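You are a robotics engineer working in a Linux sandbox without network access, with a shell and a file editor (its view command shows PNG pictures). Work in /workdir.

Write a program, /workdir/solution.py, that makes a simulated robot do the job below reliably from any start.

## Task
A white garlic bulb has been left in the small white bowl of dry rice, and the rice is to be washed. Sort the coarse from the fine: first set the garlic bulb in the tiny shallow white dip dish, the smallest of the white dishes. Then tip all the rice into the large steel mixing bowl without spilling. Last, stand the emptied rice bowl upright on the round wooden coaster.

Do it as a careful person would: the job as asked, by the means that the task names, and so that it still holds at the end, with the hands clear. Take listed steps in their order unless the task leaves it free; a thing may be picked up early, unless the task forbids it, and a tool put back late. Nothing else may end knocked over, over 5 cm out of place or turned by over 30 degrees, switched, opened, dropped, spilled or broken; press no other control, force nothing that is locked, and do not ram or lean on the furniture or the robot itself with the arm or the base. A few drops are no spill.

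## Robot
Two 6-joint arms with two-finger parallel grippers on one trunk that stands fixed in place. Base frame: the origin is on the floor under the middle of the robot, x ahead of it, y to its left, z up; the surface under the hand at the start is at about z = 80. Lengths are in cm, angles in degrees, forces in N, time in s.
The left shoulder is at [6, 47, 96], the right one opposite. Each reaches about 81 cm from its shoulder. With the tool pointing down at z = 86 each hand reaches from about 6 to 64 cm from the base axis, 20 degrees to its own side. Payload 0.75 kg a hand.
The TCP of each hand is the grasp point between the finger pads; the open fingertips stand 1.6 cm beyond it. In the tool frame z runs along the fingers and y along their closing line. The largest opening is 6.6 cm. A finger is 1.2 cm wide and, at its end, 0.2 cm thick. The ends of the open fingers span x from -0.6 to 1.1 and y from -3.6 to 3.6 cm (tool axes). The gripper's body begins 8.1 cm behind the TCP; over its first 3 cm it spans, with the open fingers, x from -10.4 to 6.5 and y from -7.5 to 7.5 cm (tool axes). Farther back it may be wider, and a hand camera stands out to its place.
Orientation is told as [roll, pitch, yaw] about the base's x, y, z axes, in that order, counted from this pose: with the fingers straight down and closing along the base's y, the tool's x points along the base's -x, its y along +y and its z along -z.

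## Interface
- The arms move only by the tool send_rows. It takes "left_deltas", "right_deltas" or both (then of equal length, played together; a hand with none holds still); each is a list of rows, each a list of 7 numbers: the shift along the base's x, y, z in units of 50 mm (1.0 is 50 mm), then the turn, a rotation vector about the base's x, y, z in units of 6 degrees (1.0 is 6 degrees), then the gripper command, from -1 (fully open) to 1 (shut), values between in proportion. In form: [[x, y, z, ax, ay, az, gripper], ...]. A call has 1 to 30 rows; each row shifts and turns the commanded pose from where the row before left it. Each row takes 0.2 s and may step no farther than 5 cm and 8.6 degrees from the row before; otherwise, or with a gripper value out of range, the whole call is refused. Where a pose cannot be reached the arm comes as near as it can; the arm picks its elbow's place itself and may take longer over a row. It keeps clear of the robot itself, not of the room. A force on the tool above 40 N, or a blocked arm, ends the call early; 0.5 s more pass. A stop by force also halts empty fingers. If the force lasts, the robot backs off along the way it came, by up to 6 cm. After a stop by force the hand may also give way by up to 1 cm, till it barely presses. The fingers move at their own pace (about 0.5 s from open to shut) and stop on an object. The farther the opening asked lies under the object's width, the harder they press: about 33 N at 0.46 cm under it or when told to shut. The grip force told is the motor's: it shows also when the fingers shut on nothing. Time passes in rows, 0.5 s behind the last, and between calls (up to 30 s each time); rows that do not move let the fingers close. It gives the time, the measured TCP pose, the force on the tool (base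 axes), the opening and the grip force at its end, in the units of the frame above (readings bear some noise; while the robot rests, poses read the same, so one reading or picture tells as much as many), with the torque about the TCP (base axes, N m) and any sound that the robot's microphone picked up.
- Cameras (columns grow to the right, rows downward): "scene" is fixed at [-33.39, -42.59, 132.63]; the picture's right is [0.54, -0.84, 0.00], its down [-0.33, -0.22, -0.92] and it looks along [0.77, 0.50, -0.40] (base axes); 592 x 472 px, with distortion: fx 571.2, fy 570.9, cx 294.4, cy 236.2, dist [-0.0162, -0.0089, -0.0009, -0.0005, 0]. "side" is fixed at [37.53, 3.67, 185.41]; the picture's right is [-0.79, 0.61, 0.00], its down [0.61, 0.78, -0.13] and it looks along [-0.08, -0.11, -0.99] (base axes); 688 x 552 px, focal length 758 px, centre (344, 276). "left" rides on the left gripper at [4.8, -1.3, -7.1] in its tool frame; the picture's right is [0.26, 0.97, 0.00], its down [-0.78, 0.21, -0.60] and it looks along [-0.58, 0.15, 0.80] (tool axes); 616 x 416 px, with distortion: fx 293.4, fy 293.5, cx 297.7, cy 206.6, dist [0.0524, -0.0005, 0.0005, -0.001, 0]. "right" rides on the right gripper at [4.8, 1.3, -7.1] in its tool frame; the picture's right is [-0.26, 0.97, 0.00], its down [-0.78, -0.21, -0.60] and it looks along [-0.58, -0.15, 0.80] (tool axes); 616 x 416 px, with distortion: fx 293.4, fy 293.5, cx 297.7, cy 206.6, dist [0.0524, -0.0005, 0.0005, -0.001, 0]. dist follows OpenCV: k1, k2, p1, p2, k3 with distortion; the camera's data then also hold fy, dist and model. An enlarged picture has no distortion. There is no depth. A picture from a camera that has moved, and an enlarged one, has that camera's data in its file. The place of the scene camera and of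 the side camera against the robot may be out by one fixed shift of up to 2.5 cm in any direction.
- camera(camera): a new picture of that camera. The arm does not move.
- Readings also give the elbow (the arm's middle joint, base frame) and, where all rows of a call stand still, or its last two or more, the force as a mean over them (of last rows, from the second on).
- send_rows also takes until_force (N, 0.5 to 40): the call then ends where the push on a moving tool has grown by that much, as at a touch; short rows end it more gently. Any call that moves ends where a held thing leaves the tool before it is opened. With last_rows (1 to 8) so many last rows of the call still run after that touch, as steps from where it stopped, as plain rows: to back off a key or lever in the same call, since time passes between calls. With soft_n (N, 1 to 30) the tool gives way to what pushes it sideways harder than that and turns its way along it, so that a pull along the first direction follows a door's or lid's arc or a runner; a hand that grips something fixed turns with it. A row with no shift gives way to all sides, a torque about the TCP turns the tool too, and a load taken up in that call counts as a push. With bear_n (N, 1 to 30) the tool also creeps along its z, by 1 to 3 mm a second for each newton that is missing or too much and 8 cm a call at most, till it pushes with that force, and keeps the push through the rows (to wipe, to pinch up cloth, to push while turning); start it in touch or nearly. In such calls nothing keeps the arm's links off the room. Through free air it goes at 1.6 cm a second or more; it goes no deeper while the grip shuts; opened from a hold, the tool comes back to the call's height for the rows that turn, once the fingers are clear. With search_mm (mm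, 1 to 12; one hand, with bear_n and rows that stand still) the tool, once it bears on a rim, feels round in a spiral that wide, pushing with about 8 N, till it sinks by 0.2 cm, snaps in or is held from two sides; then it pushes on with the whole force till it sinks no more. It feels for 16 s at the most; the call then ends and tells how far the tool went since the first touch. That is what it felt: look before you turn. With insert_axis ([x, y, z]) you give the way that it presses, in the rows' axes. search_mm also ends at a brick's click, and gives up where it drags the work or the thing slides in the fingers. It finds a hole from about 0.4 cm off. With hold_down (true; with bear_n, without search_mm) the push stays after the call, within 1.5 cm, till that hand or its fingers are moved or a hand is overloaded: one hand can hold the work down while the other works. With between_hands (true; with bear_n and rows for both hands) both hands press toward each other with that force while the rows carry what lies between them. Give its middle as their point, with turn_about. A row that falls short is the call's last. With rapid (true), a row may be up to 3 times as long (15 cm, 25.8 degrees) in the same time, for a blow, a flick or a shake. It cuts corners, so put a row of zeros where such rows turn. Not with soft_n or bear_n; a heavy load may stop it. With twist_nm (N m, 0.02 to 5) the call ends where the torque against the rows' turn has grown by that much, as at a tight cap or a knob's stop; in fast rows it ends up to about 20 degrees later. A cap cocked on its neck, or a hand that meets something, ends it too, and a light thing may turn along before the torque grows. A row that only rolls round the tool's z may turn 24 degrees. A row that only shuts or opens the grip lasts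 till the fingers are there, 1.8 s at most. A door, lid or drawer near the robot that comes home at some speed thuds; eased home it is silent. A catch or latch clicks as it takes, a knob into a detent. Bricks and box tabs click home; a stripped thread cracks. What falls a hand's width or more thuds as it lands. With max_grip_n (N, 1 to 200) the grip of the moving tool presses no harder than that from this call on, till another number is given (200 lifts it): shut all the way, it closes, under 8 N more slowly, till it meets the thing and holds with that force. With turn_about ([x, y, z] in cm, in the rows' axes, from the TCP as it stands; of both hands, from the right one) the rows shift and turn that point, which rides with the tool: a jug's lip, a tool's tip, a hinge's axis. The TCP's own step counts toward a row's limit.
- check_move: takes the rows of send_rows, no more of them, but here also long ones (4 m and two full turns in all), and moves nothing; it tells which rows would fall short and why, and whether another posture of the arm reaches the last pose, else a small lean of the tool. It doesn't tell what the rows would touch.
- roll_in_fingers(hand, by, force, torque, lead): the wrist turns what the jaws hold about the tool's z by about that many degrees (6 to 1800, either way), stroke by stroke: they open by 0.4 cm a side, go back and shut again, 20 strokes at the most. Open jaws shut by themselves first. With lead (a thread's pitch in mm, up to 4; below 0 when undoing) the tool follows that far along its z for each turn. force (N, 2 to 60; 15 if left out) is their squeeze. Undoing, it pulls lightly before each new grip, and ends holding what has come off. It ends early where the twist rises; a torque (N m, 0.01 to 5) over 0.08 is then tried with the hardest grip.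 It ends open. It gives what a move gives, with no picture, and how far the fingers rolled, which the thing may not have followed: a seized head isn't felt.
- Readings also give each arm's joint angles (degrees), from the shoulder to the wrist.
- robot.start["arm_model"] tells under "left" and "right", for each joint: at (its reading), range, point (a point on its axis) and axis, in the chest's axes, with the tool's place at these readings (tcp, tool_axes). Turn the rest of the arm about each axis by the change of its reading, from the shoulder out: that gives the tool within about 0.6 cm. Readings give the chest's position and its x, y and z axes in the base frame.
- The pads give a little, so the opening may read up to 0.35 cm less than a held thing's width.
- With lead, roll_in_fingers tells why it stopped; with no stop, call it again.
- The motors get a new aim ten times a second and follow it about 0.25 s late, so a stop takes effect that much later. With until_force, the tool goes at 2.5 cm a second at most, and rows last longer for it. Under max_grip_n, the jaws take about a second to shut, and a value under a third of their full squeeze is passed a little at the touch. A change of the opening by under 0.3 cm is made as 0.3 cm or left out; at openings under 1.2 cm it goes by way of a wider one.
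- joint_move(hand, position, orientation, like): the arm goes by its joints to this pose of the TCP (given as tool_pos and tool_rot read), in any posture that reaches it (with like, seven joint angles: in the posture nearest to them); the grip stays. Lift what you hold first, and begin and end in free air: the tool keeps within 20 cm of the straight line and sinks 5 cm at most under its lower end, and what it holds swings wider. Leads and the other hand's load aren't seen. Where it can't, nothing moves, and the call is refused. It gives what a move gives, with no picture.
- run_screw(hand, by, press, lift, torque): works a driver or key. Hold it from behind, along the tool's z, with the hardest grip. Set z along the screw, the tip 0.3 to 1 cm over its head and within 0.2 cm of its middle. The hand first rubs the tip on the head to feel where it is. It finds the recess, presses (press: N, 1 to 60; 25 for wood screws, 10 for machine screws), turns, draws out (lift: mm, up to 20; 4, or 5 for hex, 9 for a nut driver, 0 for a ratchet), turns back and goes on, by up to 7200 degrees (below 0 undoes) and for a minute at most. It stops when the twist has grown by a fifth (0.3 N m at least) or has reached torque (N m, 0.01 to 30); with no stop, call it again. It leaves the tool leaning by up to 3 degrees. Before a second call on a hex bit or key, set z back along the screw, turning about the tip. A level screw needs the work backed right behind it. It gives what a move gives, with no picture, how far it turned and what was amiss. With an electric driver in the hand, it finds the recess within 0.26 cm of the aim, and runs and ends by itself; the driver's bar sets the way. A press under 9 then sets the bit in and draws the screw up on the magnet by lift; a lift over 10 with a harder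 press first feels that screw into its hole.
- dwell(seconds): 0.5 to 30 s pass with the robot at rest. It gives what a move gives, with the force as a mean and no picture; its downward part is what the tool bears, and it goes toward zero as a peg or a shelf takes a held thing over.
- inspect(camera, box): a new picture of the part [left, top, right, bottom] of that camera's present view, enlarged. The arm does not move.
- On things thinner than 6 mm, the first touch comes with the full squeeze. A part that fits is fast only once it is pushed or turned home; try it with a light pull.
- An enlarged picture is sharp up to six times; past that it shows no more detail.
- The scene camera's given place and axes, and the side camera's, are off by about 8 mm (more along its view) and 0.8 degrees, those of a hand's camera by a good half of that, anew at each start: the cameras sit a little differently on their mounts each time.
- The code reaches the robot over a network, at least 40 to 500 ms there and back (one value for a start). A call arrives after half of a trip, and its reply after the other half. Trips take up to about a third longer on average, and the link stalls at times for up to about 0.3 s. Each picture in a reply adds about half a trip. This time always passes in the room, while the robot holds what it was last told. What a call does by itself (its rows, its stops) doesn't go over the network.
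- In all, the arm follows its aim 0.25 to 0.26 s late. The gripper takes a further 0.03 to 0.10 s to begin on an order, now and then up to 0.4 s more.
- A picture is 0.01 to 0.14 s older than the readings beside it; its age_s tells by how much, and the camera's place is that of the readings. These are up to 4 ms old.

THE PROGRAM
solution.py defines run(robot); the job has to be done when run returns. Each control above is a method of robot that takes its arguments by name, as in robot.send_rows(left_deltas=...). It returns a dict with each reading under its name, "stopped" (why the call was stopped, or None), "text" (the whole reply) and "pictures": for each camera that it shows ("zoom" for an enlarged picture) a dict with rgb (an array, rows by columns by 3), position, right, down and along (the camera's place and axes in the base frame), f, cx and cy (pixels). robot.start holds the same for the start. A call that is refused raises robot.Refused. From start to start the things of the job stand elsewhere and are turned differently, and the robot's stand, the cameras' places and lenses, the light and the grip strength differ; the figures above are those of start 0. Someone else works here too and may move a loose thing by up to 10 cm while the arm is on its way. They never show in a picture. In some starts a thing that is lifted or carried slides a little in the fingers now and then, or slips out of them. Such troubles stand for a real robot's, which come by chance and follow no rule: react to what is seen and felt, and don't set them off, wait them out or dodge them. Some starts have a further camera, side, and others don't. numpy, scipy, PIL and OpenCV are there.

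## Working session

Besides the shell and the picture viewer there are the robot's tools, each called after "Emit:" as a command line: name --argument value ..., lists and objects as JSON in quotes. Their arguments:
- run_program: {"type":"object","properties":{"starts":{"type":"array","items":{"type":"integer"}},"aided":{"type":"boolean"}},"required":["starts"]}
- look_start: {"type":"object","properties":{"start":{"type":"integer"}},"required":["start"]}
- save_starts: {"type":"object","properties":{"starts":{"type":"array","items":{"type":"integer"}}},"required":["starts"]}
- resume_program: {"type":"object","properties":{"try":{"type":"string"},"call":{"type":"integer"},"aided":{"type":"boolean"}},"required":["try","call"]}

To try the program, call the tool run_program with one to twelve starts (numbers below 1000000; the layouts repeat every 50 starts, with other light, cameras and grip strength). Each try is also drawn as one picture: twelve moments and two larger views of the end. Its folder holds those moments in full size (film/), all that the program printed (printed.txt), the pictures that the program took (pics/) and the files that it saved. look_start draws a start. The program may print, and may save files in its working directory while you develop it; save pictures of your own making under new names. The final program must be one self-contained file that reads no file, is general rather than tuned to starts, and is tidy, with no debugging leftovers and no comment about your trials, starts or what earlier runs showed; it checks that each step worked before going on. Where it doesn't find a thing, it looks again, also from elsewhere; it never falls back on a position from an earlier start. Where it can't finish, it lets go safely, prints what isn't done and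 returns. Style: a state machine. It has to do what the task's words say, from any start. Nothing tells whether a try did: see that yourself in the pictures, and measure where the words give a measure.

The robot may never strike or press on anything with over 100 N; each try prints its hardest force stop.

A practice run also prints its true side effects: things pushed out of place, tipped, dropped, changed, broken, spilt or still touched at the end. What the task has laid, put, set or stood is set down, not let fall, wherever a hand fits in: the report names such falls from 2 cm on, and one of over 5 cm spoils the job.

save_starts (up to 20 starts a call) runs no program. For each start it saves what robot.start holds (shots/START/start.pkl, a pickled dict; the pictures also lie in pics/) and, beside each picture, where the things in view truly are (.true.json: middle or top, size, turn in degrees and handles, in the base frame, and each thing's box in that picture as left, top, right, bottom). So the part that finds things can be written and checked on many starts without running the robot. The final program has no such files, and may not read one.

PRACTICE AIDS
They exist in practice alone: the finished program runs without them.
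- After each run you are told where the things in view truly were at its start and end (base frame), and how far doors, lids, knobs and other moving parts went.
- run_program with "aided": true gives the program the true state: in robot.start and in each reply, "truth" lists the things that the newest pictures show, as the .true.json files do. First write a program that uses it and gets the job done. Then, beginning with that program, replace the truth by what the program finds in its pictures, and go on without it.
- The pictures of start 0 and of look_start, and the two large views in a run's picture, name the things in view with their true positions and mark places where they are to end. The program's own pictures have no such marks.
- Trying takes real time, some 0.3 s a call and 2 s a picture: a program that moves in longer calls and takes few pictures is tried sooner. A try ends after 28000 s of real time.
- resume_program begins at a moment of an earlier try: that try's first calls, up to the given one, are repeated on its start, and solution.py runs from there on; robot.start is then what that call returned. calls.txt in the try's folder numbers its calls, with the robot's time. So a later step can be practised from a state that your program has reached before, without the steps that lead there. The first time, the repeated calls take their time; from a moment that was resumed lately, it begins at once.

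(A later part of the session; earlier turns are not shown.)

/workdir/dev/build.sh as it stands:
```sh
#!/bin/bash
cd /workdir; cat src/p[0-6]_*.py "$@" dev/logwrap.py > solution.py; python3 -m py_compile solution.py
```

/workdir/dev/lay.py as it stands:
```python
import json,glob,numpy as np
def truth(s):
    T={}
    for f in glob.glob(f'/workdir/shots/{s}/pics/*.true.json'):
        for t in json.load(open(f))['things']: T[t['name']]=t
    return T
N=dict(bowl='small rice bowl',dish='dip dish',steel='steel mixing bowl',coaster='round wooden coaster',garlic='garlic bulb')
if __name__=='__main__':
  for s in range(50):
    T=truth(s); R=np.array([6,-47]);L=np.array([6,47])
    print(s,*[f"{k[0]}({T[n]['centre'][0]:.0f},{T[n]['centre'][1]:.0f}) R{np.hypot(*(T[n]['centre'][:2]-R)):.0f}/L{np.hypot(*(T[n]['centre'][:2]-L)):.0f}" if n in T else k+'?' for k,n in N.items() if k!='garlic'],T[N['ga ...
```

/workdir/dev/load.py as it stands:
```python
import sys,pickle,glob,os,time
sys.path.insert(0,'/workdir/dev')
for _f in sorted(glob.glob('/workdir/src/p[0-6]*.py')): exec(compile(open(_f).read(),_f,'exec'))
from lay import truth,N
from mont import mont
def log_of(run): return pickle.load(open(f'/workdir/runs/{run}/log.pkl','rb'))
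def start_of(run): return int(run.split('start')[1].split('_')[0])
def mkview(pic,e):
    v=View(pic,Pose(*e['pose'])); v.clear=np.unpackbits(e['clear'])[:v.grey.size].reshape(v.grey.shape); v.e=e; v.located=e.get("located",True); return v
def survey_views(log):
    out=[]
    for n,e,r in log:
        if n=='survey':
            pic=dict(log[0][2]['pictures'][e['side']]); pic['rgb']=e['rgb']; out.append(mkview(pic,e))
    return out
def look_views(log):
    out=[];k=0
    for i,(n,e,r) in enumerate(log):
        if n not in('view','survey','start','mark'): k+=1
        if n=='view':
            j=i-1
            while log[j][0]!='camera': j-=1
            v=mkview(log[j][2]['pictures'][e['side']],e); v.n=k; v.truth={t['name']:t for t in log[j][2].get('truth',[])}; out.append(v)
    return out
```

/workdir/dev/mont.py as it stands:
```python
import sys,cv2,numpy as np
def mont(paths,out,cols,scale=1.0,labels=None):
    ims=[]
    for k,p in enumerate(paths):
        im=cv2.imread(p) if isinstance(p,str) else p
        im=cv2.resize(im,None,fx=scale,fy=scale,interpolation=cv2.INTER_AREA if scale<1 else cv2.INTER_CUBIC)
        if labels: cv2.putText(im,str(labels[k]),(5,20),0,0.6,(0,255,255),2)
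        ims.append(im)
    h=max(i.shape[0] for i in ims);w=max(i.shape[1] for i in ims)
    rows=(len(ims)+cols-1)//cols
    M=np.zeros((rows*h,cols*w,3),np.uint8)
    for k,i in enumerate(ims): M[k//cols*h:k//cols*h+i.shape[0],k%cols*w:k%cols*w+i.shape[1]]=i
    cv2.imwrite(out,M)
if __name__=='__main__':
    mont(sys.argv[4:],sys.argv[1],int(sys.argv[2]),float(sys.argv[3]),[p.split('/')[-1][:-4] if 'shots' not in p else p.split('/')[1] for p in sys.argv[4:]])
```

```bash
cd /workdir && cat src/p6_job.py
```

```text
# ------------------------------------------------------------------ the job

class Job:
    """The state machine. Each state is a method that returns the next state, or None at the end."""

    STEPS = ("set the garlic in the dip dish", "tip the rice into the steel bowl", "stand the rice bowl on the coaster")
    MOST_VISITS = 6
    RIM_OPENING = 3.2

    def __init__(self, robot):
        self.robot = robot
        self.counter = Counter()
        self.hands = [Hand(robot, side, self.counter) for side in ("right", "left")]
        self.hand = self.hands[0]
        self.where = {}
        self.to_do = self.STEPS
        self.bowl_empty = False

    def run(self):
        state, visits = self.survey, {}
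        while state is not None:
            visits[state] = visits.get(state, 0) + 1
            try:
                if visits[state] > self.MOST_VISITS * (3 if state in (self.review, self.recover) else 1):
                    raise Hopeless(f"{state.__name__} keeps failing")
                state = state()
            except (Trouble, self.robot.Refused) as trouble:
                print(f"{state.__name__}: {trouble}")
                state = self.recover
            except Hopeless as reason:
                print(f"Giving up: {reason}")
                self.let_go()
                state = None
        print("Not done: " + "; ".join(self.to_do) if self.to_do else "Done.")

    # ---- helpers

    @property
    def watcher(self):
        return self.hands[self.hand is self.hands[0]]

    def use(self, hand):
        """Work with this hand; the other one gets out of its way."""
        self.hand = hand
        self.watcher.park()
        return hand

    def nearest_hand(self, place):
        return min(self.hands, key=lambda hand: apart(hand.arm.shoulder, place) - 15 * (hand is self.hand))

    def known(self, *kinds):
        return {kind: self.where[kind] for kind in kinds if kind in self.where}

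    def spot(self, kind, view):
        """Whether the view shows the thing near its last place; if so, its place is put right."""
        grid = Grid.around(self.where[kind], 17 + kind.radius, 0.1 if kind is GARLIC else 0.2)
        foot = sight([view], kind, grid, self.known(STEEL) if kind is not STEEL else {}) if view.located else None
        if foot is not None:
            self.where[kind] = foot
        return foot is not None

    def find(self, kind):
        """Look for the thing with an empty hand, from several places if need be, until it is seen from above."""
        for _ in range(2):
            last = self.where[kind]
            hand = self.use(self.nearest_hand(last))
            hand.withdraw()
            for pose in views_from_above(hand, last + UP * kind.height * 0.8):
                hand.swing(pose)
                view = hand.look(remember=True)
                if self.spot(kind, view):
                    break
            else:
                raise Trouble(f"the {kind.name} is not to be seen")
            if apart(last, self.where[kind]) < 2.5:
                break
        return view

    def peek(self, kind, pose, things):
        """Look past the load for the thing that it is to be set on at this pose; False if the thing isn't seen."""
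        hand = self.hand
        view = hand.look()
        for height in (7, 15):
            hand.move(plan_peek(hand, view, kind, self.where[kind], pose.shifted(UP * height), things), pace=1.5)
            view = hand.look()
            self.check_load()
            if self.spot(kind, view):
                return True
        print(f"The {kind.name} is not to be seen past the {hand.load.kind.name}.")
        return False

    def watch_steel(self, path):
        """Find the steel bowl with the free hand's camera, from a place that is clear of the laden hand's path."""
        worker, watcher = self.hand, self.watcher
        hidden = [worker.pose.carry(body) for body in (HAND_BODY, worker.load.body)]
        for pose in views_from_aside(watcher, self.where[STEEL], hull_points(worker, path)):
            watcher.swing(pose)
            if self.spot(STEEL, watcher.look(hidden=hidden)):
                return True
        print("The steel bowl is not to be seen from aside.")
        return False

    def check_place(self, kind):
        """Look from where the hand is; raise if the thing's outline is no longer at its place."""
        view = self.hand.look()
        foot = fit_rim(view, kind, self.where[kind])
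        if foot is None or apart(foot, self.where[kind]) > 1.0:
            raise Trouble(f"the {kind.name} is not where it was")
        self.where[kind] = foot

    def check_load(self):
        if not self.hand.holds():
            raise Trouble(f"the {self.hand.load.kind.name} is not in the hand")

    def garlic_in(self, kind, view):
        """The garlic's place if the view shows it in this vessel, else None."""
        centre = self.where[kind]
        place = sight([view], GARLIC, Grid.around(centre, kind.radius + 3, 0.1), {})
        return place if place is not None and apart(place, centre) < kind.radius - 1.5 else None

    def release(self, opening):
        hand = self.hand
        hand.load = None
        hand.set_opening(opening)
        hand.withdraw()
        hand.set_opening(FULL_OPENING)

    def let_go(self):
        """Put back whatever is held, and take both hands away."""
        for step in (self.watcher.park, self.put_back, self.hand.park):
            try:
                step()
            except (Trouble, self.robot.Refused) as trouble:
                print(f"let_go: {trouble}")

    # ---- states

    def survey(self):
        """Measure the cameras' mounts, map the counter and find the things on it."""
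        groups, last_views = [], []
        for hand in self.hands:
            self.use(hand)
            pictures = [self.robot.start["pictures"][hand.side]]
            for x, y, z in ((29, 33, 112), (34, 21, 107), (29, 9, 109)):
                hand.move(Pose(np.array([x, y * hand.sign, z], float), TOOL_DOWN))
                pictures.append(hand.picture())
            hand.mount = measure_mount([hand.view_of(p)[0] for p in pictures], hand.told_mount) or hand.told_mount
            views, readings = zip(*map(hand.view_of, pictures))
            groups.append(views)
            last_views.append((views[-1], readings[-1]))
        self.counter.build(groups)
        for hand, last in zip(self.hands, last_views):
            hand.adopt(*last)
        self.views = [view for group in groups for view in group]
        return self.search

    def search(self):
        """Find the four round things in the survey's pictures, taking more of them for as long as one is missing."""
        grid = Grid((12, -55), (72, 55), 0.2)
        further = [(hand, np.array([x, y * hand.sign, z], float)) for hand in self.hands
                   for x, y, z in ((40, 30, 106), (40, 10, 104), (22, 14, 116), (24, 48, 114))]
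        while True:
            for kind in (STEEL, COASTER, BOWL, DISH):
                if kind not in self.where:
                    foot = sight(self.views, kind, grid, self.known(STEEL, BOWL))
                    if foot is not None:
                        self.where[kind] = foot
            missing = [kind.name for kind in (STEEL, COASTER, BOWL, DISH) if kind not in self.where]
            if not missing:
                self.where[GARLIC] = self.where[BOWL]
                self.use(self.hands[0])
                return self.review
            if not further:
                raise Hopeless("not found: " + ", ".join(missing))
            hand, place = further.pop(0)
            self.use(hand).swing(Pose(place, leaning(-20.0 * hand.sign, 10.0)))
            view = hand.look(remember=True)
            self.views += [view] * view.located

    def review(self):
        """See how far the job has got, and choose the next step."""
        self.to_do = self.STEPS
        if self.garlic_in(DISH, self.find(DISH)) is None:
            return self.seek_garlic
        self.where[GARLIC], self.to_do = self.where[DISH], self.STEPS[1:]
        area = rice_area(self.find(BOWL), self.where[BOWL])
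        if area is None:
            raise Trouble("the inside of the rice bowl is not to be seen")
        self.bowl_empty = area < 2.0
        if self.bowl_empty:
            self.to_do = self.STEPS[2:]
            foot = self.where[BOWL]
            if foot[2] > TOP + COASTER.height / 2 and apart(foot, self.where[COASTER]) < 1.5:
                self.to_do = ()
                return self.finish
        return self.take_bowl

    def seek_garlic(self):
        """Find the garlic: in the rice bowl or, if it has slipped, on the counter."""
        place = self.garlic_in(BOWL, self.find(BOWL))
        if place is None:
            self.find(GARLIC)
        else:
            self.where[GARLIC] = place
        return self.take_garlic

    def take_garlic(self):
        garlic, bowl = self.where[GARLIC], self.where[BOWL]
        in_bowl, off = apart(garlic, bowl) < BOWL.radius, apart(garlic, bowl)
        things, yaw_wish = self.known(STEEL, BOWL, DISH), None
        point = at_height(garlic, TOP + 1.9)
        if in_bowl:
            del things[BOWL]
            share = 0.0 if off < 0.5 else min(1.0, 1.5 / off)
            point = at_height(bowl + share * (garlic - bowl), TOP + 3.05)
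            yaw_wish = bearing(garlic - bowl) if off > 0.8 else None
        plans = []
        for hand in self.hands:
            cost, pose = plan_pinch(hand, point, things, yaw_wish)
            plans.append((cost + plan_pinch(hand, self.where[DISH] + UP * 2.6, self.known(STEEL, BOWL))[0], hand, pose))
        cost, hand, pose = min(plans, key=lambda plan: plan[0])
        if cost >= IMPOSSIBLE:
            raise Hopeless("no hand reaches both the garlic and the dip dish")
        self.use(hand).swing(pose.backed(HOVER))
        hand.look()
        hand.move(pose.backed(pose.p[2] + 5), pace=1.5)
        if in_bowl:
            self.check_place(BOWL)
            pose = pose.shifted((self.where[BOWL] - bowl) * [1, 1, 0])
        else:
            seen = sight([hand.look()], GARLIC, Grid.around(garlic, 5, 0.1), {})
            if seen is None or apart(seen, garlic) > 1.5:
                raise Trouble("the garlic is not where it was")
            pose = pose.shifted(seen - garlic)
        hand.move(pose.backed(pose.p[2] + 1.6), pace=0.7)
        hand.move(pose, pace=0.4)
        self.pinch_garlic(pose)
        if in_bowl:
            hand.move(pose.shifted(UP * 3.2), pace=0.7)
            self.check_load()
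            hand.lower(pose.shifted(UP * 1.15))
            hand.load = None
            hand.set_opening(hand.opening + 0.8)
            hand.move(pose.shifted(UP * 0.5), pace=0.4)
            self.pinch_garlic(pose.shifted(UP * 0.5))
        hand.rise()
        self.check_load()
        return self.put_garlic

    def pinch_garlic(self, pose):
        self.hand.set_opening(0.0, force=15)
        self.hand.load = Load(GARLIC, GARLIC_BODY, 4.0, 6.3, self.where[GARLIC], pose, TOP + 11)
        self.check_load()

    def put_garlic(self):
        hand, dish, things = self.hand, self.where[DISH], self.known(STEEL, BOWL)
        cost, pose = plan_pinch(hand, at_height(dish, TOP + 3.05), things)
        if cost >= IMPOSSIBLE or not self.peek(DISH, pose, things):
            return self.put_back
        if apart(dish, self.where[DISH]) > 1.5:
            return self.put_garlic
        pose = pose.shifted(self.where[DISH] - dish)
        hand.move(pose.shifted(UP * 4), pace=1.0)
        hand.look()
        hand.lower(pose)
        self.check_load()
        self.release(hand.opening + 0.6)
        return self.review

    def take_bowl(self):
        bowl, things = self.where[BOWL], self.known(STEEL, DISH, GARLIC)
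        cost, hand, self.grip, pose = plan_grip(self.hands, bowl, self.where[STEEL],
                                                self.where[COASTER] + UP * COASTER.height, things)
        if cost >= IMPOSSIBLE:
            raise Hopeless("no hand reaches both the rice bowl and the steel bowl")
        self.use(hand).set_opening(self.RIM_OPENING)
        hand.swing(pose.backed(HOVER))
        hand.look()
        hand.move(pose.backed(pose.p[2] + 6), pace=1.5)
        self.check_place(BOWL)
        pose = pose.shifted(self.where[BOWL] - bowl)
        hand.move(pose.backed(pose.p[2] + 2.2), pace=0.8)
        hand.move(pose, pace=0.6)
        hand.set_opening(1.3)
        hand.set_opening(0.0)
        lifted = raised(hand, pose, bowl)
        hand.load = Load(BOWL, self.grip.inverse().carry(BOWL_BODY), 0.08, 1.2, bowl, pose, lifted.p[2])
        self.check_load()
        hand.move(pose.shifted(UP * 2), pace=0.5)
        self.check_load()
        hand.move(lifted, pace=1.2)
        hand.look()
        self.check_load()
        return self.stand_bowl if self.bowl_empty else self.pour

    def pour(self):
        hand, steel = self.hand, self.where[STEEL]
        pours = [(cost + strain(hand, path_through(hand.pose, pour.pick(0)), None, {}), pour)
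                 for cost, pour in plan_pours(hand, self.grip, steel)]
        cost, pour = min(pours, key=lambda plan: plan[0])
        if cost >= IMPOSSIBLE:
            return self.put_back
        poses = [pour.pick(i) for i in range(len(TILTS))]
        hand.move(poses[0].shifted(UP * 1.0), pace=1.5, spin=4.0)
        hand.move(poses[0])
        self.check_load()
        seen = self.watch_steel(poses)
        if seen and apart(steel, self.where[STEEL]) < 2.0:
            for part in (poses[1:5], poses[5:]):
                hand.move(*part, pace=0.8, spin=2.0)
                self.check_load()
            self.robot.dwell(seconds=1.5)
            hand.move(*poses[-2::-1], pace=2.0, spin=5.0)
            self.bowl_empty, self.to_do = True, self.STEPS[2:]
        self.watcher.park()
        self.check_load()
        return self.stand_bowl if self.bowl_empty else self.pour if seen else self.put_back

    def stand_bowl(self):
        hand, coaster, things = self.hand, self.where[COASTER], self.known(STEEL, DISH, GARLIC)
        foot = coaster + UP * COASTER.height
        cost, pose = plan_stand(hand, self.grip, foot, hand.pose, things)
        if cost >= IMPOSSIBLE:
            return self.put_back
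        hand.move(raised(hand, pose, foot), pace=2.0, spin=5.0)
        if not self.peek(COASTER, pose, things):
            return self.put_back
        if apart(coaster, self.where[COASTER]) > 1.5:
            return self.stand_bowl
        pose = pose.shifted(self.where[COASTER] - coaster)
        hand.move(pose.shifted(UP * 5), pace=1.0)
        hand.look()
        self.where[BOWL] = foot
        if not hand.set_down(pose, 1.2, 1.6):
            raise Trouble("the rice bowl finds no footing")
        self.check_load()
        self.release(self.RIM_OPENING)
        return self.review

    def put_back(self):
        """Return the load to where it was taken, so that a free hand can look round."""
        hand = self.hand
        if hand.holds():
            load = hand.load
            hand.rise()
            hand.move(load.origin.shifted(UP * (load.height - load.origin.p[2])), pace=1.5, spin=4.0)
            if load.kind is GARLIC:
                hand.lower(load.origin.shifted(UP * 0.5))
            else:
                hand.set_down(load.origin, 1.2, 1.6)
            self.where[load.kind] = load.foot
            self.release(hand.opening + 0.8 if load.kind is GARLIC else self.RIM_OPENING)
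        return self.review

    def recover(self):
        """After a mishap: go on with what is still held, or free the hand and look at how things stand."""
        hand = self.hand
        self.watcher.park()
        if hand.holds():
            hand.rise()
            if hand.load.kind is GARLIC:
                return self.put_garlic
            return self.stand_bowl if self.bowl_empty else self.pour
        if hand.load is not None:
            self.where[hand.load.kind] = at_height(hand.pose.p, TOP)
        self.release(max(hand.opening, self.RIM_OPENING))
        return self.review if GARLIC in self.where else self.survey

    def finish(self):
        self.hand.park()
        self.watcher.park()


def run(robot):
    Job(robot).run()
```

```bash
cd /workdir && cat dev/logwrap.py dev/n.sh dev/t_v.py && dev/build.sh && ls runs | tail -20
```

```text
# ---- development logging
import pickle as _pk, traceback as _tb, time as _tm
_LOG=[]; _TXT=[]
def note(*a):
    _TXT.append(' '.join(np.array2string(x,precision=2,suppress_small=True) if isinstance(x,np.ndarray) else (f'{x:.2f}' if isinstance(x,float) else str(x)) for x in a))
_SHORT={'garlic bulb':'g','small rice bowl':'b','dip dish':'d','steel mixing bowl':'s','round wooden coaster':'c'}
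class _Proxy:
    def __init__(s,r): s._r=r; s.start=r.start; s.Refused=r.Refused; s.n=0; s.last={}; _LOG.append(('start',{},dict(r.start))); s.truth(r.start)
    def truth(s,r):
        out=[]
        for t in r.get('truth',[]):
            k=_SHORT.get(t['name']); c=np.array(t['centre'])
            if k and (k not in s.last or np.abs(c-s.last[k]).max()>.25): s.last[k]=c; out.append(f"{k}{t['centre']} t{t.get('tilt')} f{t['foot_top_z'][0]}")
        if out: note('       truth',*out)
    def __getattr__(s,name):
        def call(**kw):
            r=getattr(s._r,name)(**kw); s.n+=1; _LOG.append((name,kw,dict(r)))
            side='left' if 'left_deltas' in kw else 'right'
            if name=='send_rows':
                note(f'  #{s.n}',r['time_s'],side[0],len(kw[side+'_deltas']),r[side+'_tool_pos'],r[side+'_tool_rot'],'F',r[side+'_ft_force'],'w',r[side+'_width'],r[side+'_finger_force'],r['stopped'] or '',*[f'{k}={v}' for k,v in r.items() if k not in _LOG[0][2] and 'mean force' not in k and 'allow a turn' not in k and k!='truth'])
            s.truth(r)
            return r
        return call
def _logview(tag,v,hand,**k): _LOG.append((tag,dict(side=hand.side,pose=tuple(v.pose),clear=np.packbits(v.clear),tool=tuple(hand.pose),mount=tuple(hand.mount),**k),None))
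_look=Hand.look
def _look2(self,*a,**k):
    v=_look(self,*a,**k); _logview('view',v,self,located=v.located)
    note(f'  #{self.robot.n} look',self.side[0],v.located,'tool',self.pose.p,'shift',self.shift,'tilt',rotvec_of(self.tilt)); return v
Hand.look=_look2
def _wrap_state(name):
    f=getattr(Job,name)
    def g(self):
        note('STATE',name); _LOG.append(('mark',dict(state=name,where={k.name:v for k,v in self.where.items()},grip=tuple(getattr(self,'grip',None) or ())),None))
        try: r=f(self)
        except Exception as e: note('EXC',repr(e)); raise
        if name=='survey':
            for i,v in enumerate(self.views): _logview('survey',v,self.hands[i//4],rgb=v.rgb.astype(np.uint8))
            for h in self.hands: note('mount',h.side,h.mount.p-h.told_mount.p)
        return r
    g.__name__=name; setattr(Job,name,g)
for _n in ('survey','search','review','seek_garlic','take_garlic','put_garlic','take_bowl','pour','stand_bowl','recover','finish','let_go','put_back'): _wrap_state(_n)
def _wrap_fn(name,show):
    f=globals()[name]
    def g(*a,**k):
        r=f(*a,**k); t=show(a,r)
        if t: note('    ',name,*t)
        return r
    globals()[name]=g
_wrap_fn('sight',lambda a,r:(a[1].name,r))
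_wrap_fn('rice_area',lambda a,r:(r,))
_wrap_fn('plan_grip',lambda a,r:(float(r[0]),r[1].side,'lean',float(np.degrees(np.arcsin(r[2].R[1,2]))),r[3].p))
_cp=Job.check_place
def _cp2(self,kind):
    _cp(self,kind); note('     check_place',kind.name,self.where[kind])
Job.check_place=_cp2
_sd=Hand.set_down
def _sd2(self,goal,*a):
    r=_sd(self,goal,*a); note('     set_down',r,self.pose.p-goal.p); return r
Hand.set_down=_sd2
_run=run
def run(robot):
    t=_tm.process_time()
    try: _run(_Proxy(robot))
    except Exception: note(_tb.format_exc()); print(_tb.format_exc()[-600:])
    note('cpu',_tm.process_time()-t)
    _pk.dump(_LOG,open('log.pkl','wb')); open('notes.txt','w').write('\n'.join(_TXT)+'\n')
#!/bin/bash
grep -v "^  #[0-9]* [0-9]" /workdir/runs/$1/notes.txt | sed 's/ shift.*//' | grep -v "57.7, 65\|62.7, 7"
from load import *
run=sys.argv[1]; V=look_views(log_of(run)); want=[int(a) for a in sys.argv[2:]]
ims=[];lab=[]
for v in V:
    if v.n in want:
        im=v.rgb[...,::-1].astype(np.uint8).copy(); cs,_=cv2.findContours(1-v.clear,cv2.RETR_LIST,cv2.CHAIN_APPROX_NONE); cv2.drawContours(im,cs,-1,(0,0,255),1)
        ims.append(im); lab.append(f"{v.n} {v.e['side'][0]} {v.located}")
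mont(ims,'/tmp/m.png',3,0.7,lab)
009_start0
009_start1
009_start45
010_start1
010_start2
010_start45
010_start9
011_start1
012_start1
012_start2
012_start9
013_start1
013_start2
013_start9
014_start10
014_start2
014_start4
014_start5
014_start6
014_start9
```

Emit:
run_program --starts '[10,6,9,4]' --aided true

```text
start 10: the program ran to its end; ended at 225 s after 108 calls; force stops 0; side effects: none; picture: runs/015_start10/film.png
truly, at the start (base frame, cm): garlic bulb middle [40.0, -27.0, 83.3], turned -90.0 degrees; dip dish middle [29.5, -9.1, 81.5], turned 174.0 degrees; small rice bowl middle [40.0, -27.0, 82.8], turned -90.0 degrees; steel mixing bowl middle [38.0, 11.0, 86.2], turned -90.0 degrees; round wooden coaster middle [42.4, -10.6, 80.7], turned -80.0 degrees; scrap of leek skin middle [24.0, 57.3, 80.1], turned -85.0 degrees; bamboo chopping board middle [40.4, 59.5, 80.9], turned -90.0 degrees; leek middle [51.1, 53.6, 82.9], turned -90.0 degrees
truly, at the end (base frame, cm): garlic bulb middle [29.8, -8.6, 83.4], turned -62.0 degrees; dip dish middle [29.5, -9.1, 81.5], turned 174.0 degrees; small rice bowl middle [42.2, -9.7, 84.2], turned -65.0 degrees; steel mixing bowl middle [38.0, 11.0, 86.2], turned -90.0 degrees; round wooden coaster middle [42.4, -10.6, 80.7], turned -80.0 degrees; bamboo chopping board middle [40.4, 59.5, 80.9], turned -90.0 degrees; leek middle [51.1, 53.6, 82.9], turned -90.0 degrees; induction plate heat dial middle [56.4, -41.0, 83.7], turned to 210.0 degrees (shut 210.0, open 0.0); dial middle [55.0, -66.0, 84.8], turned to 0.0 degrees (shut 0.0, open 355.0); ginger root middle [53.5, -58.0, 81.1], turned -10.0 degrees; glass wok lid middle [34.8, 78.0, 83.9], turned -90.0 degrees
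truly, parts that move: induction plate heat dial turns from 210 (shut) to 0 (open) degrees: 210 at the start, 210 to 210 on the way, 210 at the end; kitchen scale tare button slides from 0 (shut) to 2 (open) mm: -0 at the start, -0 to -0 on the way, -0 at the end; dial turns from 0 (shut) to 355 (open) degrees: 0 at the start, 0 to 0 on the way, 0 at the end; top drawer slides from 0 (shut) to 475 (open) mm: 0 at the start, 0 to 0 on the way, 0 at the end; left pan cupboard door turns from 0 (shut) to 108 (open) degrees: 0 at the start, 0 to 0 on the way, 0 at the end; second drawer slides from 0 (shut) to 475 (open) mm: 0 at the start, 0 to 0 on the way, 0 at the end
take_garlic: the garlic is not where it was
Done.

start 6: the program ran to its end; ended at 324 s after 142 calls; force stops 0; side effects: none; picture: runs/015_start6/film.png
truly, at the start (base frame, cm): garlic bulb middle [45.0, -17.0, 83.3], turned -90.0 degrees; dip dish middle [32.4, -4.8, 81.5], turned 163.0 degrees; small rice bowl middle [45.0, -17.0, 82.8], turned -90.0 degrees; steel mixing bowl middle [41.4, 25.3, 86.2], turned 90.0 degrees; round wooden coaster middle [48.1, -1.9, 80.7], turned 175.0 degrees
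truly, at the end (base frame, cm): garlic bulb middle [32.8, -4.4, 83.6], turned -58.0 degrees; dip dish middle [32.4, -4.8, 81.5], turned 163.0 degrees; small rice bowl middle [47.3, -2.0, 84.2], turned -24.0 degrees; steel mixing bowl middle [41.4, 25.3, 86.2], turned 90.0 degrees; round wooden coaster middle [48.1, -1.9, 80.7], turned 175.0 degrees; bamboo chopping board middle [45.4, 69.5, 80.9], turned -90.0 degrees; leek middle [56.1, 63.6, 82.9], turned -90.0 degrees
truly, parts that move: induction plate heat dial turns from 210 (shut) to 0 (open) degrees: 210 at the start, 210 to 210 on the way, 210 at the end; kitchen scale tare button slides from 0 (shut) to 2 (open) mm: -0 at the start, -0 to -0 on the way, -0 at the end; top drawer slides from 0 (shut) to 475 (open) mm: 0 at the start, 0 to 0 on the way, 0 at the end; left pan cupboard door turns from 0 (shut) to 108 (open) degrees: 0 at the start, 0 to 0 on the way, 0 at the end; second drawer slides from 0 (shut) to 475 (open) mm: 0 at the start, 0 to 0 on the way, 0 at the end; dial turns from 0 (shut) to 355 (open) degrees: 0 at the start, 0 to 0 on the way, 0 at the end
The steel bowl is not to be seen from aside.
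Done.

start 9: the program ran to its end; ended at 199 s after 92 calls; force stops 0; side effects: none; picture: runs/015_start9/film.png
truly, at the start (base frame, cm): garlic bulb middle [45.0, -17.0, 83.3], turned -90.0 degrees; dip dish middle [36.4, -3.0, 81.5], turned -144.0 degrees; small rice bowl middle [45.0, -17.0, 82.8], turned -90.0 degrees; steel mixing bowl middle [43.0, 21.0, 86.2], turned -90.0 degrees; round wooden coaster middle [52.0, -5.0, 80.7], turned -90.0 degrees; scrap of leek skin middle [29.0, 67.3, 80.1], turned -85.0 degrees
truly, at the end (base frame, cm): garlic bulb middle [36.4, -3.2, 83.4], turned -89.0 degrees; dip dish middle [36.4, -3.0, 81.5], turned -144.0 degrees; small rice bowl middle [51.6, -5.4, 84.2], turned -68.0 degrees; steel mixing bowl middle [43.0, 21.0, 86.2], turned -90.0 degrees; round wooden coaster middle [52.0, -5.0, 80.7], turned -90.0 degrees; bamboo chopping board middle [45.4, 69.5, 80.9], turned -90.0 degrees; leek middle [56.1, 63.6, 82.9], turned -90.0 degrees; dial middle [60.0, -56.0, 84.8], turned to 0.0 degrees (shut 0.0, open 355.0)
truly, parts that move: induction plate heat dial turns from 210 (shut) to 0 (open) degrees: 210 at the start, 210 to 210 on the way, 210 at the end; kitchen scale tare button slides from 0 (shut) to 2 (open) mm: -0 at the start, -0 to -0 on the way, -0 at the end; top drawer slides from 0 (shut) to 475 (open) mm: 0 at the start, 0 to 0 on the way, 0 at the end; left pan cupboard door turns from 0 (shut) to 108 (open) degrees: 0 at the start, 0 to 0 on the way, 0 at the end; second drawer slides from 0 (shut) to 475 (open) mm: 0 at the start, 0 to 0 on the way, 0 at the end; dial turns from 0 (shut) to 355 (open) degrees: 0 at the start, 0 to 0 on the way, 0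 at the end
Done.

start 4: the program ran to its end; ended at 200 s after 91 calls; force stops 0; side effects: none; picture: runs/015_start4/film.png
truly, at the start (base frame, cm): garlic bulb middle [45.0, -27.0, 83.3], turned -90.0 degrees; dip dish middle [35.4, -8.4, 81.5], turned -51.0 degrees; small rice bowl middle [45.0, -27.0, 82.8], turned -90.0 degrees; steel mixing bowl middle [40.2, 17.1, 86.2], turned -89.0 degrees; round wooden coaster middle [52.0, -15.0, 80.7], turned -90.0 degrees; scrap of leek skin middle [29.0, 57.3, 80.1], turned -85.0 degrees; bamboo chopping board middle [45.4, 59.5, 80.9], turned -90.0 degrees; leek middle [56.1, 53.6, 82.9], turned -90.0 degrees
truly, at the end (base frame, cm): garlic bulb middle [35.6, -8.7, 83.4], turned -64.0 degrees; dip dish middle [35.4, -8.4, 81.5], turned -51.0 degrees; small rice bowl middle [52.4, -14.9, 84.2], turned -73.0 degrees; steel mixing bowl middle [40.2, 17.1, 86.2], turned -89.0 degrees; round wooden coaster middle [52.0, -15.0, 80.7], turned -90.0 degrees; bamboo chopping board middle [45.4, 59.5, 80.9], turned -90.0 degrees; leek middle [56.1, 53.6, 82.9], turned -90.0 degrees; glass wok lid middle [39.8, 78.0, 83.9], turned -90.0 degrees
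truly, parts that move: induction plate heat dial turns from 210 (shut) to 0 (open) degrees: 210 at the start, 210 to 210 on the way, 210 at the end; kitchen scale tare button slides from 0 (shut) to 2 (open) mm: -0 at the start, -0 to -0 on the way, -0 at the end; top drawer slides from 0 (shut) to 475 (open) mm: 0 at the start, 0 to 0 on the way, 0 at the end; dial turns from 0 (shut) to 355 (open) degrees: 0 at the start, 0 to 0 on the way, 0 at the end; second drawer slides from 0 (shut) to 475 (open) mm: 0 at the start, 0 to 0 on the way, 0 at the end
Done.
```

```bash
cd /workdir && dev/n.sh 015_start10 | cut -c1-200; echo ======; dev/n.sh 015_start6 | cut -c1-200
```

```text
       truth g[40.0, -27.0, 83.3] t0 f80.7 d[29.5, -9.1, 81.5] t0 f80.0 b[40.0, -27.0, 82.8] t0 f80.0 s[38.0, 11.0, 86.2] t0 f80.0 c[42.4, -10.6, 80.7] t0 f80.0
STATE survey
mount right [ 0.41  0.13 -0.57]
mount left [-0.79  0.35  0.04]
STATE search
     sight steel bowl [37.8 11.  80. ]
     sight coaster [ 41.8 -10.6  80. ]
     sight rice bowl [ 39.68 -26.9   80.  ]
     sight dip dish [29.2  -8.95 80.  ]
STATE review
  #16 look r True tool [ 27.32 -11.06 100.29]
     sight dip dish [29.2  -8.93 80.  ]
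     sight garlic bulb None
STATE seek_garlic
  #18 look r True tool [ 37.51 -28.11 101.15]
     sight rice bowl [ 39.68 -26.91  80.  ]
     sight garlic bulb [ 39.6 -26.8  80. ]
STATE take_garlic
  #20 look r True tool [ 40.15 -26.66  96.9 ]
  #22 look r True tool [ 39.84 -26.86  88.86]
     check_place rice bowl [ 39.68 -26.91  80.  ]
       truth g[40.2, -26.9, 83.7] t3 f81.0
       truth g[40.5, -26.8, 87.0] t3 f84.3
       truth g[40.1, -27.0, 85.7] t3 f83.0
       truth g[40.1, -26.7, 84.7] t3 f82.0
       truth g[40.0, -27.0, 84.3] t4 f81.4
       truth g[40.6, -27.1, 91.2] t5 f88.3
STATE put_garlic
  #33 look r True tool [ 40.57 -26.73  91.45]
       truth g[27.3, -11.1, 90.7] t20 f87.0
  #35 look r True tool [ 27.   -10.71  90.95]
     sight dip dish None
       truth g[19.7, -7.2, 99.1] t20 f95.4
  #37 look r True tool [19.43 -6.75 99.45]
     sight dip dish [29.22 -8.94 80.  ]
       truth g[29.1, -9.7, 87.2] t18 f83.6
  #39 look r True tool [28.87 -9.28 87.47]
       truth g[29.6, -9.0, 85.0] t20 f81.3
       truth g[29.5, -9.1, 83.9] t20 f80.2
       truth g[29.8, -8.6, 83.4] t3 f80.7
STATE review
  #47 look r True tool [ 28.   -11.23 100.97]
     sight dip dish [29.22 -8.91 80.  ]
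     sight garlic bulb [29.4 -8.4 80. ]
  #49 look r True tool [ 37.48 -28.21 100.91]
     sight rice bowl [ 39.69 -26.91  80.  ]
     rice_area 32.11
STATE take_bowl
     plan_grip 1.38 right lean -25.00 [ 36.13 -22.56  85.22]
  #52 look r True tool [ 30.35 -24.32  97.67]
  #54 look r True tool [ 32.94 -23.39  90.58]
     check_place rice bowl [ 39.77 -26.91  80.  ]
       truth b[40.1, -26.7, 82.9] t2 f79.9
       truth b[39.9, -26.8, 85.0] t2 f81.9
       truth b[36.8, -29.1, 98.8] t2 f95.8
  #61 look r True tool [ 33.02 -24.8  101.08]
STATE pour
       truth b[33.0, 15.4, 98.7] t52 f90.8
       truth b[33.5, 15.6, 99.0] t53 f91.1
  #66 look l True tool [ 39.88  35.64 117.16]
     sight steel bowl [38. 11. 80.]
       truth b[34.6, 13.2, 102.6] t94 f94.8
       truth b[36.4, 10.1, 105.0] t125 f97.3
       truth b[33.8, 15.5, 99.9] t54 f92.1
STATE stand_bowl
       truth b[39.3, -13.4, 99.2] t2 f96.1
  #73 look r True tool [ 34.3  -10.54 101.48]
       truth b[40.2, -20.4, 91.6] t2 f88.5
  #75 look r True tool [ 37.15 -15.61  93.87]
     sight coaster [ 41.8 -10.6  80. ]
       truth b[41.7, -10.4, 89.0] t2 f85.9
  #77 look r True tool [36.76 -7.5  91.27]
       truth b[41.8, -10.8, 86.4] t2 f83.2
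       truth b[41.9, -10.7, 85.4] t3 f82.2
       truth b[42.0, -10.4, 85.2] t2 f82.2
       truth b[41.9, -10.3, 84.8] t2 f81.7
       truth b[41.9, -10.3, 84.3] t2 f81.3
       truth b[42.1, -9.9, 84.3] t1 f81.3
     set_down True [ 0.15  0.67 -0.09]
STATE review
  #91 look r True tool [ 28.26 -11.34 101.1 ]
     sight dip dish [29.21 -8.91 80.  ]
     sight garlic bulb None
STATE seek_garlic
  #93 look r True tool [ 40.09 -12.37 100.88]
     sight rice bowl [41.93 -9.55 81.4 ]
     sight garlic bulb None
  #95 look r True tool [ 27.82 -11.24 100.86]
     sight garlic bulb [29.5 -8.4 80. ]
STATE take_garlic
  #97 look r True tool [ 25.23 -13.18  97.49]
  #99 look r True tool [ 27.59 -10.16  87.65]
     sight garlic bulb None
EXC Trouble('the garlic is not where it was')
STATE recover
STATE review
  #105 look r True tool [ 28.28 -11.31 100.54]
     sight dip dish [29.21 -8.91 80.  ]
     sight garlic bulb [29.5 -8.4 80. ]
  #107 look r True tool [ 39.99 -11.39 100.72]
     sight rice bowl [41.94 -9.55 81.4 ]
     rice_area 0.00
STATE finish
cpu 16.11
======
       truth g[45.0, -17.0, 83.3] t0 f80.7 d[32.4, -4.8, 81.5] t0 f80.0 b[45.0, -17.0, 82.8] t0 f80.0 s[41.4, 25.3, 86.2] t0 f80.0 c[48.1, -1.9, 80.7] t0 f80.0
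STATE survey
mount right [ 0.46 -0.2  -0.12]
mount left [ 0.47  0.07 -0.25]
STATE search
     sight steel bowl [41.8 24.2 80. ]
     sight coaster [47.6 -2.8 80. ]
     sight rice bowl [ 44.77 -17.55  80.  ]
     sight dip dish [32.51 -5.44 80.  ]
STATE review
  #17 look r True tool [ 30.26  -7.46 100.4 ]
     sight dip dish [32.49 -5.43 80.  ]
     sight garlic bulb None
STATE seek_garlic
  #19 look r True tool [ 42.89 -19.2  101.51]
     sight rice bowl [ 44.81 -17.58  80.  ]
     sight garlic bulb [ 44.8 -17.4  80. ]
STATE take_garlic
  #21 look r True tool [ 44.85 -17.54  96.64]
  #23 look r True tool [ 44.99 -17.66  89.16]
     check_place rice bowl [ 44.79 -17.58  80.  ]
       truth g[45.3, -16.8, 83.7] t4 f80.9
       truth g[45.5, -16.6, 87.1] t5 f84.2
       truth g[45.1, -16.5, 86.4] t5 f83.6
       truth g[45.5, -16.6, 85.1] t5 f82.2
       truth g[45.3, -16.8, 84.2] t14 f80.8
       truth g[45.4, -16.6, 90.2] t14 f86.8
STATE put_garlic
  #34 look r True tool [ 45.14 -17.15  90.62]
       truth g[30.8, -4.3, 90.7] t17 f87.2
  #36 look r True tool [30.8  -4.89 91.16]
     sight dip dish [32.51 -5.42 80.  ]
       truth g[32.6, -4.6, 87.7] t14 f84.3
  #38 look r True tool [32.58 -5.18 88.16]
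       truth g[32.7, -4.5, 84.4] t14 f81.0
       truth g[32.8, -4.4, 83.6] t11 f80.4
STATE review
  #46 look r True tool [ 31.23  -7.41 101.01]
     sight dip dish [32.51 -5.42 80.  ]
     sight garlic bulb [33.  -4.8 80. ]
  #48 look r True tool [ 42.81 -19.43 101.11]
     sight rice bowl [ 44.81 -17.58  80.  ]
     rice_area 32.17
STATE take_bowl
     plan_grip 2.50 left lean -45.00 [ 47.6  -12.74  85.03]
  #52 look l True tool [36.58 -4.82 95.64]
  #54 look l True tool [42.54 -8.33 90.39]
     check_place rice bowl [ 44.89 -17.5   80.  ]
       truth b[44.9, -16.7, 83.0] t3 f79.8
       truth b[44.8, -16.2, 83.0] t3 f79.7
       truth b[43.2, -13.6, 98.5] t5 f95.1
  #61 look l True tool [ 45.63  -9.32 100.18]
STATE pour
       truth b[45.2, 30.9, 103.9] t49 f96.0
       truth b[44.9, 31.0, 100.7] t50 f92.8
  #66 look r True tool [ 38.93  -5.51 104.25]
     sight steel bowl None
  #68 look r True tool [ 40.54 -17.38 118.63]
     sight steel bowl None
  #70 look r True tool [ 32.07 -12.97 112.81]
     sight steel bowl None
       truth b[44.8, 31.0, 100.4] t50 f92.5
  #72 look r True tool [ 39.37 -18.39 105.19]
     sight steel bowl None
STATE put_back
       truth b[44.7, -15.0, 96.3] t1 f93.3
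       truth b[44.4, -15.8, 95.9] t2 f92.7
       truth b[44.8, -15.9, 83.0] t3 f79.7
       truth b[45.0, -16.4, 83.0] t4 f79.7
       truth b[45.1, -16.7, 83.0] t4 f79.7
       truth b[45.2, -17.0, 83.1] t5 f79.7
     set_down True [ 0.05 -0.13 -0.33]
       truth b[45.3, -17.5, 82.8] t0 f80.0
       truth b[45.4, -16.4, 82.8] t0 f80.0
STATE review
  #90 look l True tool [ 30.03  -0.26 101.29]
     sight dip dish None
  #92 look l True tool [ 27.41   4.99 110.56]
     sight dip dish [32.53 -5.46 80.  ]
     sight garlic bulb [33.  -4.6 80. ]
  #95 look r True tool [ 42.5  -18.46 101.12]
     sight rice bowl [ 45.18 -16.95  80.  ]
     rice_area 32.12
STATE take_bowl
     plan_grip 2.32 left lean -45.00 [ 47.96 -12.12  85.03]
  #99 look l True tool [36.58 -4.17 95.95]
  #101 look l True tool [42.82 -7.6  90.22]
     check_place rice bowl [ 45.25 -16.86  80.  ]
       truth b[45.2, -16.1, 82.9] t2 f79.9
       truth b[45.2, -15.7, 83.3] t1 f80.3
       truth b[43.2, -12.9, 98.1] t2 f95.0
  #108 look l True tool [ 45.85  -8.96 100.31]
STATE pour
       truth b[42.6, 31.9, 103.3] t53 f95.1
       truth b[42.3, 32.3, 100.4] t55 f92.1
  #113 look r True tool [ 39.41 -11.47 110.35]
     sight steel bowl [42.8 23.2 80. ]
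       truth b[42.3, 28.6, 101.6] t94 f93.3
       truth b[42.1, 25.4, 103.2] t124 f94.9
       truth b[42.3, 32.8, 100.7] t56 f92.3
STATE stand_bowl
       truth b[45.2, 1.4, 96.8] t5 f93.4
  #120 look l True tool [42.43  5.09 99.08]
       truth b[38.6, -10.4, 91.0] t2 f88.0
  #122 look l True tool [38.62 -5.68 93.29]
     sight coaster [47.2 -2.8 80. ]
       truth b[46.8, -2.0, 89.0] t3 f85.8
  #124 look l True tool [44.23  1.83 91.34]
       truth b[47.1, -1.8, 86.3] t2 f83.1
       truth b[47.1, -1.7, 85.2] t2 f82.0
       truth b[47.1, -1.8, 84.5] t3 f81.3
     set_down True [ 0.12 -0.15  0.17]
       truth b[47.3, -2.0, 84.2] t0 f81.4
STATE review
  #137 look l True tool [ 30.11  -0.17 101.56]
     sight dip dish None
  #139 look l True tool [ 27.48   4.92 110.43]
     sight dip dish [32.52 -5.47 80.  ]
     sight garlic bulb [32.9 -4.5 80. ]
  #141 look l True tool [ 39.31   6.36 100.72]
     sight rice bowl [47.22 -2.65 81.4 ]
     rice_area 1.47
STATE finish
cpu 19.69
```

```bash
cd /workdir/dev && python3 t_v.py 015_start10 35 37 47 91 95 99 105 75 77 && cp /tmp/m.png /tmp/m1.png && python3 t_v.py 015_start6 66 68 70 72 113 90 137 141 122
```

```text
(no output)
```

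View /tmp/m1.png

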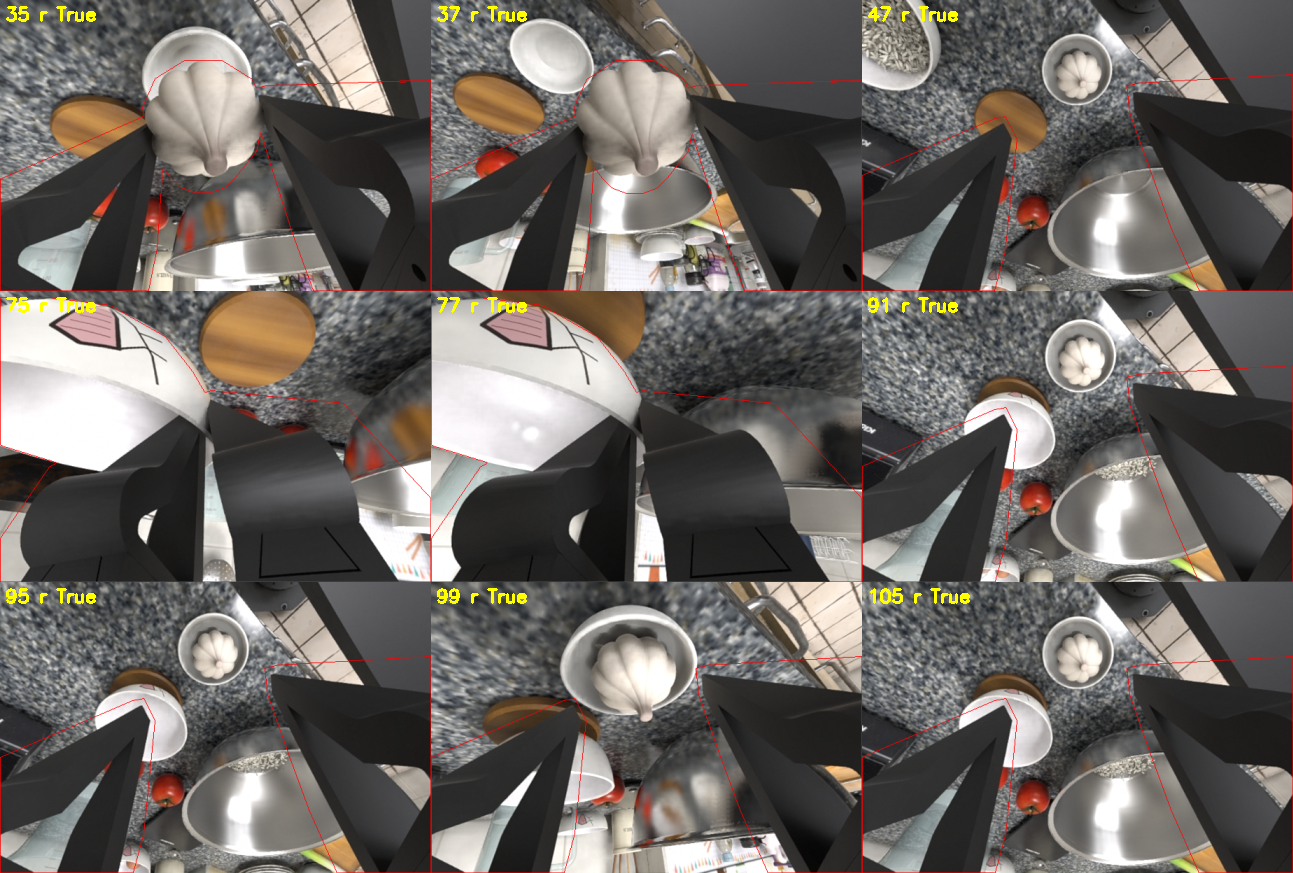

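View /tmp/m.png

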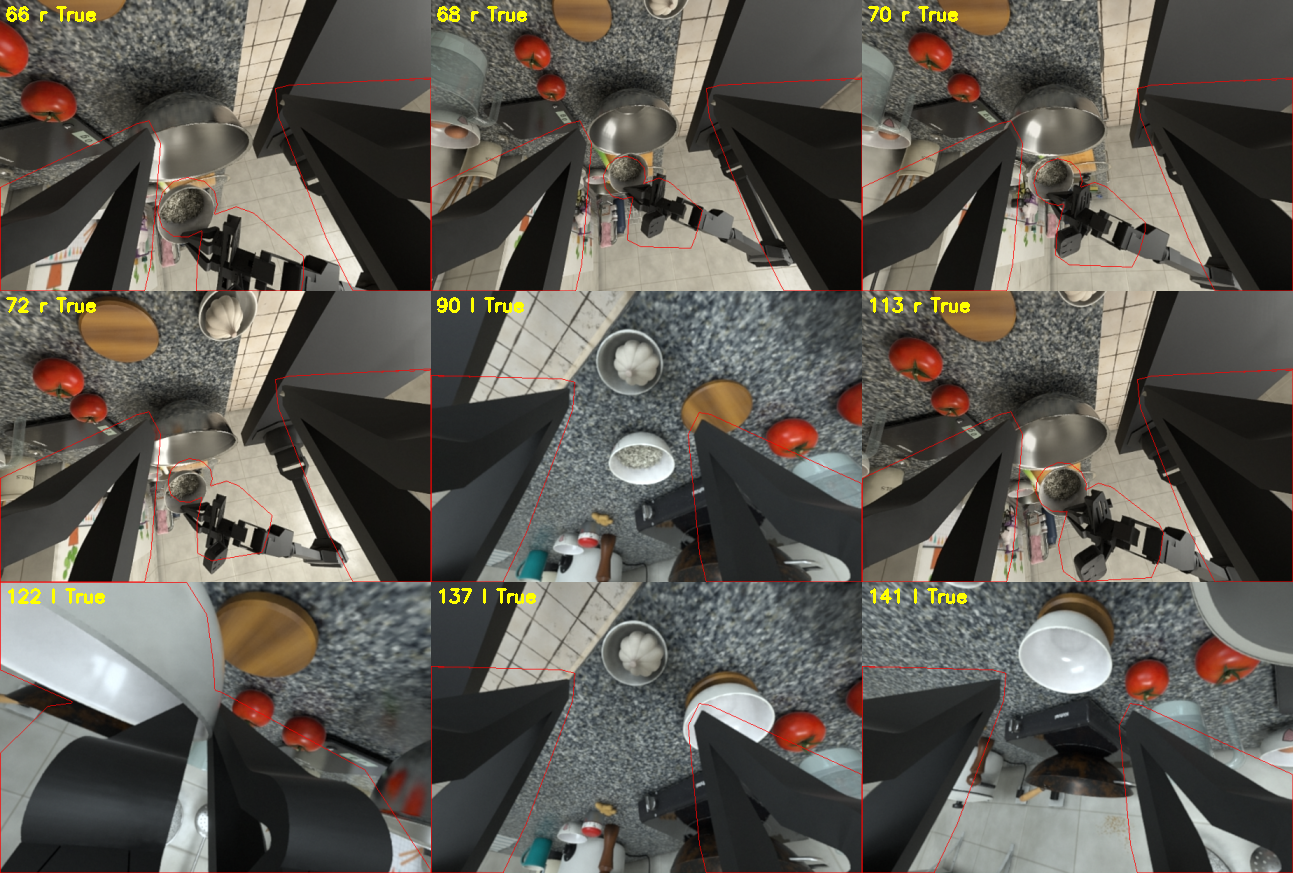

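```bash
cd /workdir/dev && cat load.py && cat t_find.py && ls ../runs | wc -l && nproc
```

```text
import sys,pickle,glob,os,time
sys.path.insert(0,'/workdir/dev')
for _f in sorted(glob.glob('/workdir/src/p[0-6]*.py')): exec(compile(open(_f).read(),_f,'exec'))
from lay import truth,N
from mont import mont
def log_of(run): return pickle.load(open(f'/workdir/runs/{run}/log.pkl','rb'))
def start_of(run): return int(run.split('start')[1].split('_')[0])
def mkview(pic,e):
    v=View(pic,Pose(*e['pose'])); v.clear=np.unpackbits(e['clear'])[:v.grey.size].reshape(v.grey.shape); v.e=e; v.located=e.get("located",True); return v
def survey_views(log):
    out=[]
    for n,e,r in log:
        if n=='survey':
            pic=dict(log[0][2]['pictures'][e['side']]); pic['rgb']=e['rgb']; out.append(mkview(pic,e))
    return out
def look_views(log):
    out=[];k=0
    for i,(n,e,r) in enumerate(log):
        if n not in('view','survey','start','mark'): k+=1
        if n=='view':
            j=i-1
            while log[j][0]!='camera': j-=1
            v=mkview(log[j][2]['pictures'][e['side']],e); v.n=k; v.truth={t['name']:t for t in log[j][2].get('truth',[])}; out.append(v)
    return out
from load import *
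ims=[]
for run in sys.argv[1:]:
    log=log_of(run); V=survey_views(log); T=truth(start_of(run)%50)
    grid=Grid((12,-50),(72,50),0.2); row=[]; txt=[]
    for kind,n in ((BOWL,'bowl'),(DISH,'dish'),(COASTER,'coaster'),(STEEL,'steel')):
        t=time.time(); sc=rim_scores(V,kind,grid); p,s=grid.best(sc)
        far=np.linalg.norm(grid.points(0)[...,:2]-p,axis=-1)>kind.radius*.8
        p2,s2=grid.best(np.where(far,sc,-1))
        txt.append(f"{n} {np.round(p-T[N[n]]['centre'][:2],1)} {s:.2f} 2nd {s2:.2f}@{np.round(p2)}")
        row.append(cv2.applyColorMap(np.clip(sc*255,0,255).astype(np.uint8),cv2.COLORMAP_JET))
    print(run,' | '.join(txt),f'{time.time()-t:.1f}s')
    acc=np.zeros(grid.shape+(3,));w=np.zeros(grid.shape)
    for v in V:
        pl,va=v.plan(v.rgb,grid,83.); acc+=pl*va[...,None]; w+=va
    ims+=[(acc/np.maximum(w,1)[...,None]).astype(np.uint8)[...,::-1].copy()]+row
mont(ims[:15],'/tmp/m.png',5,0.8)
34
2
```

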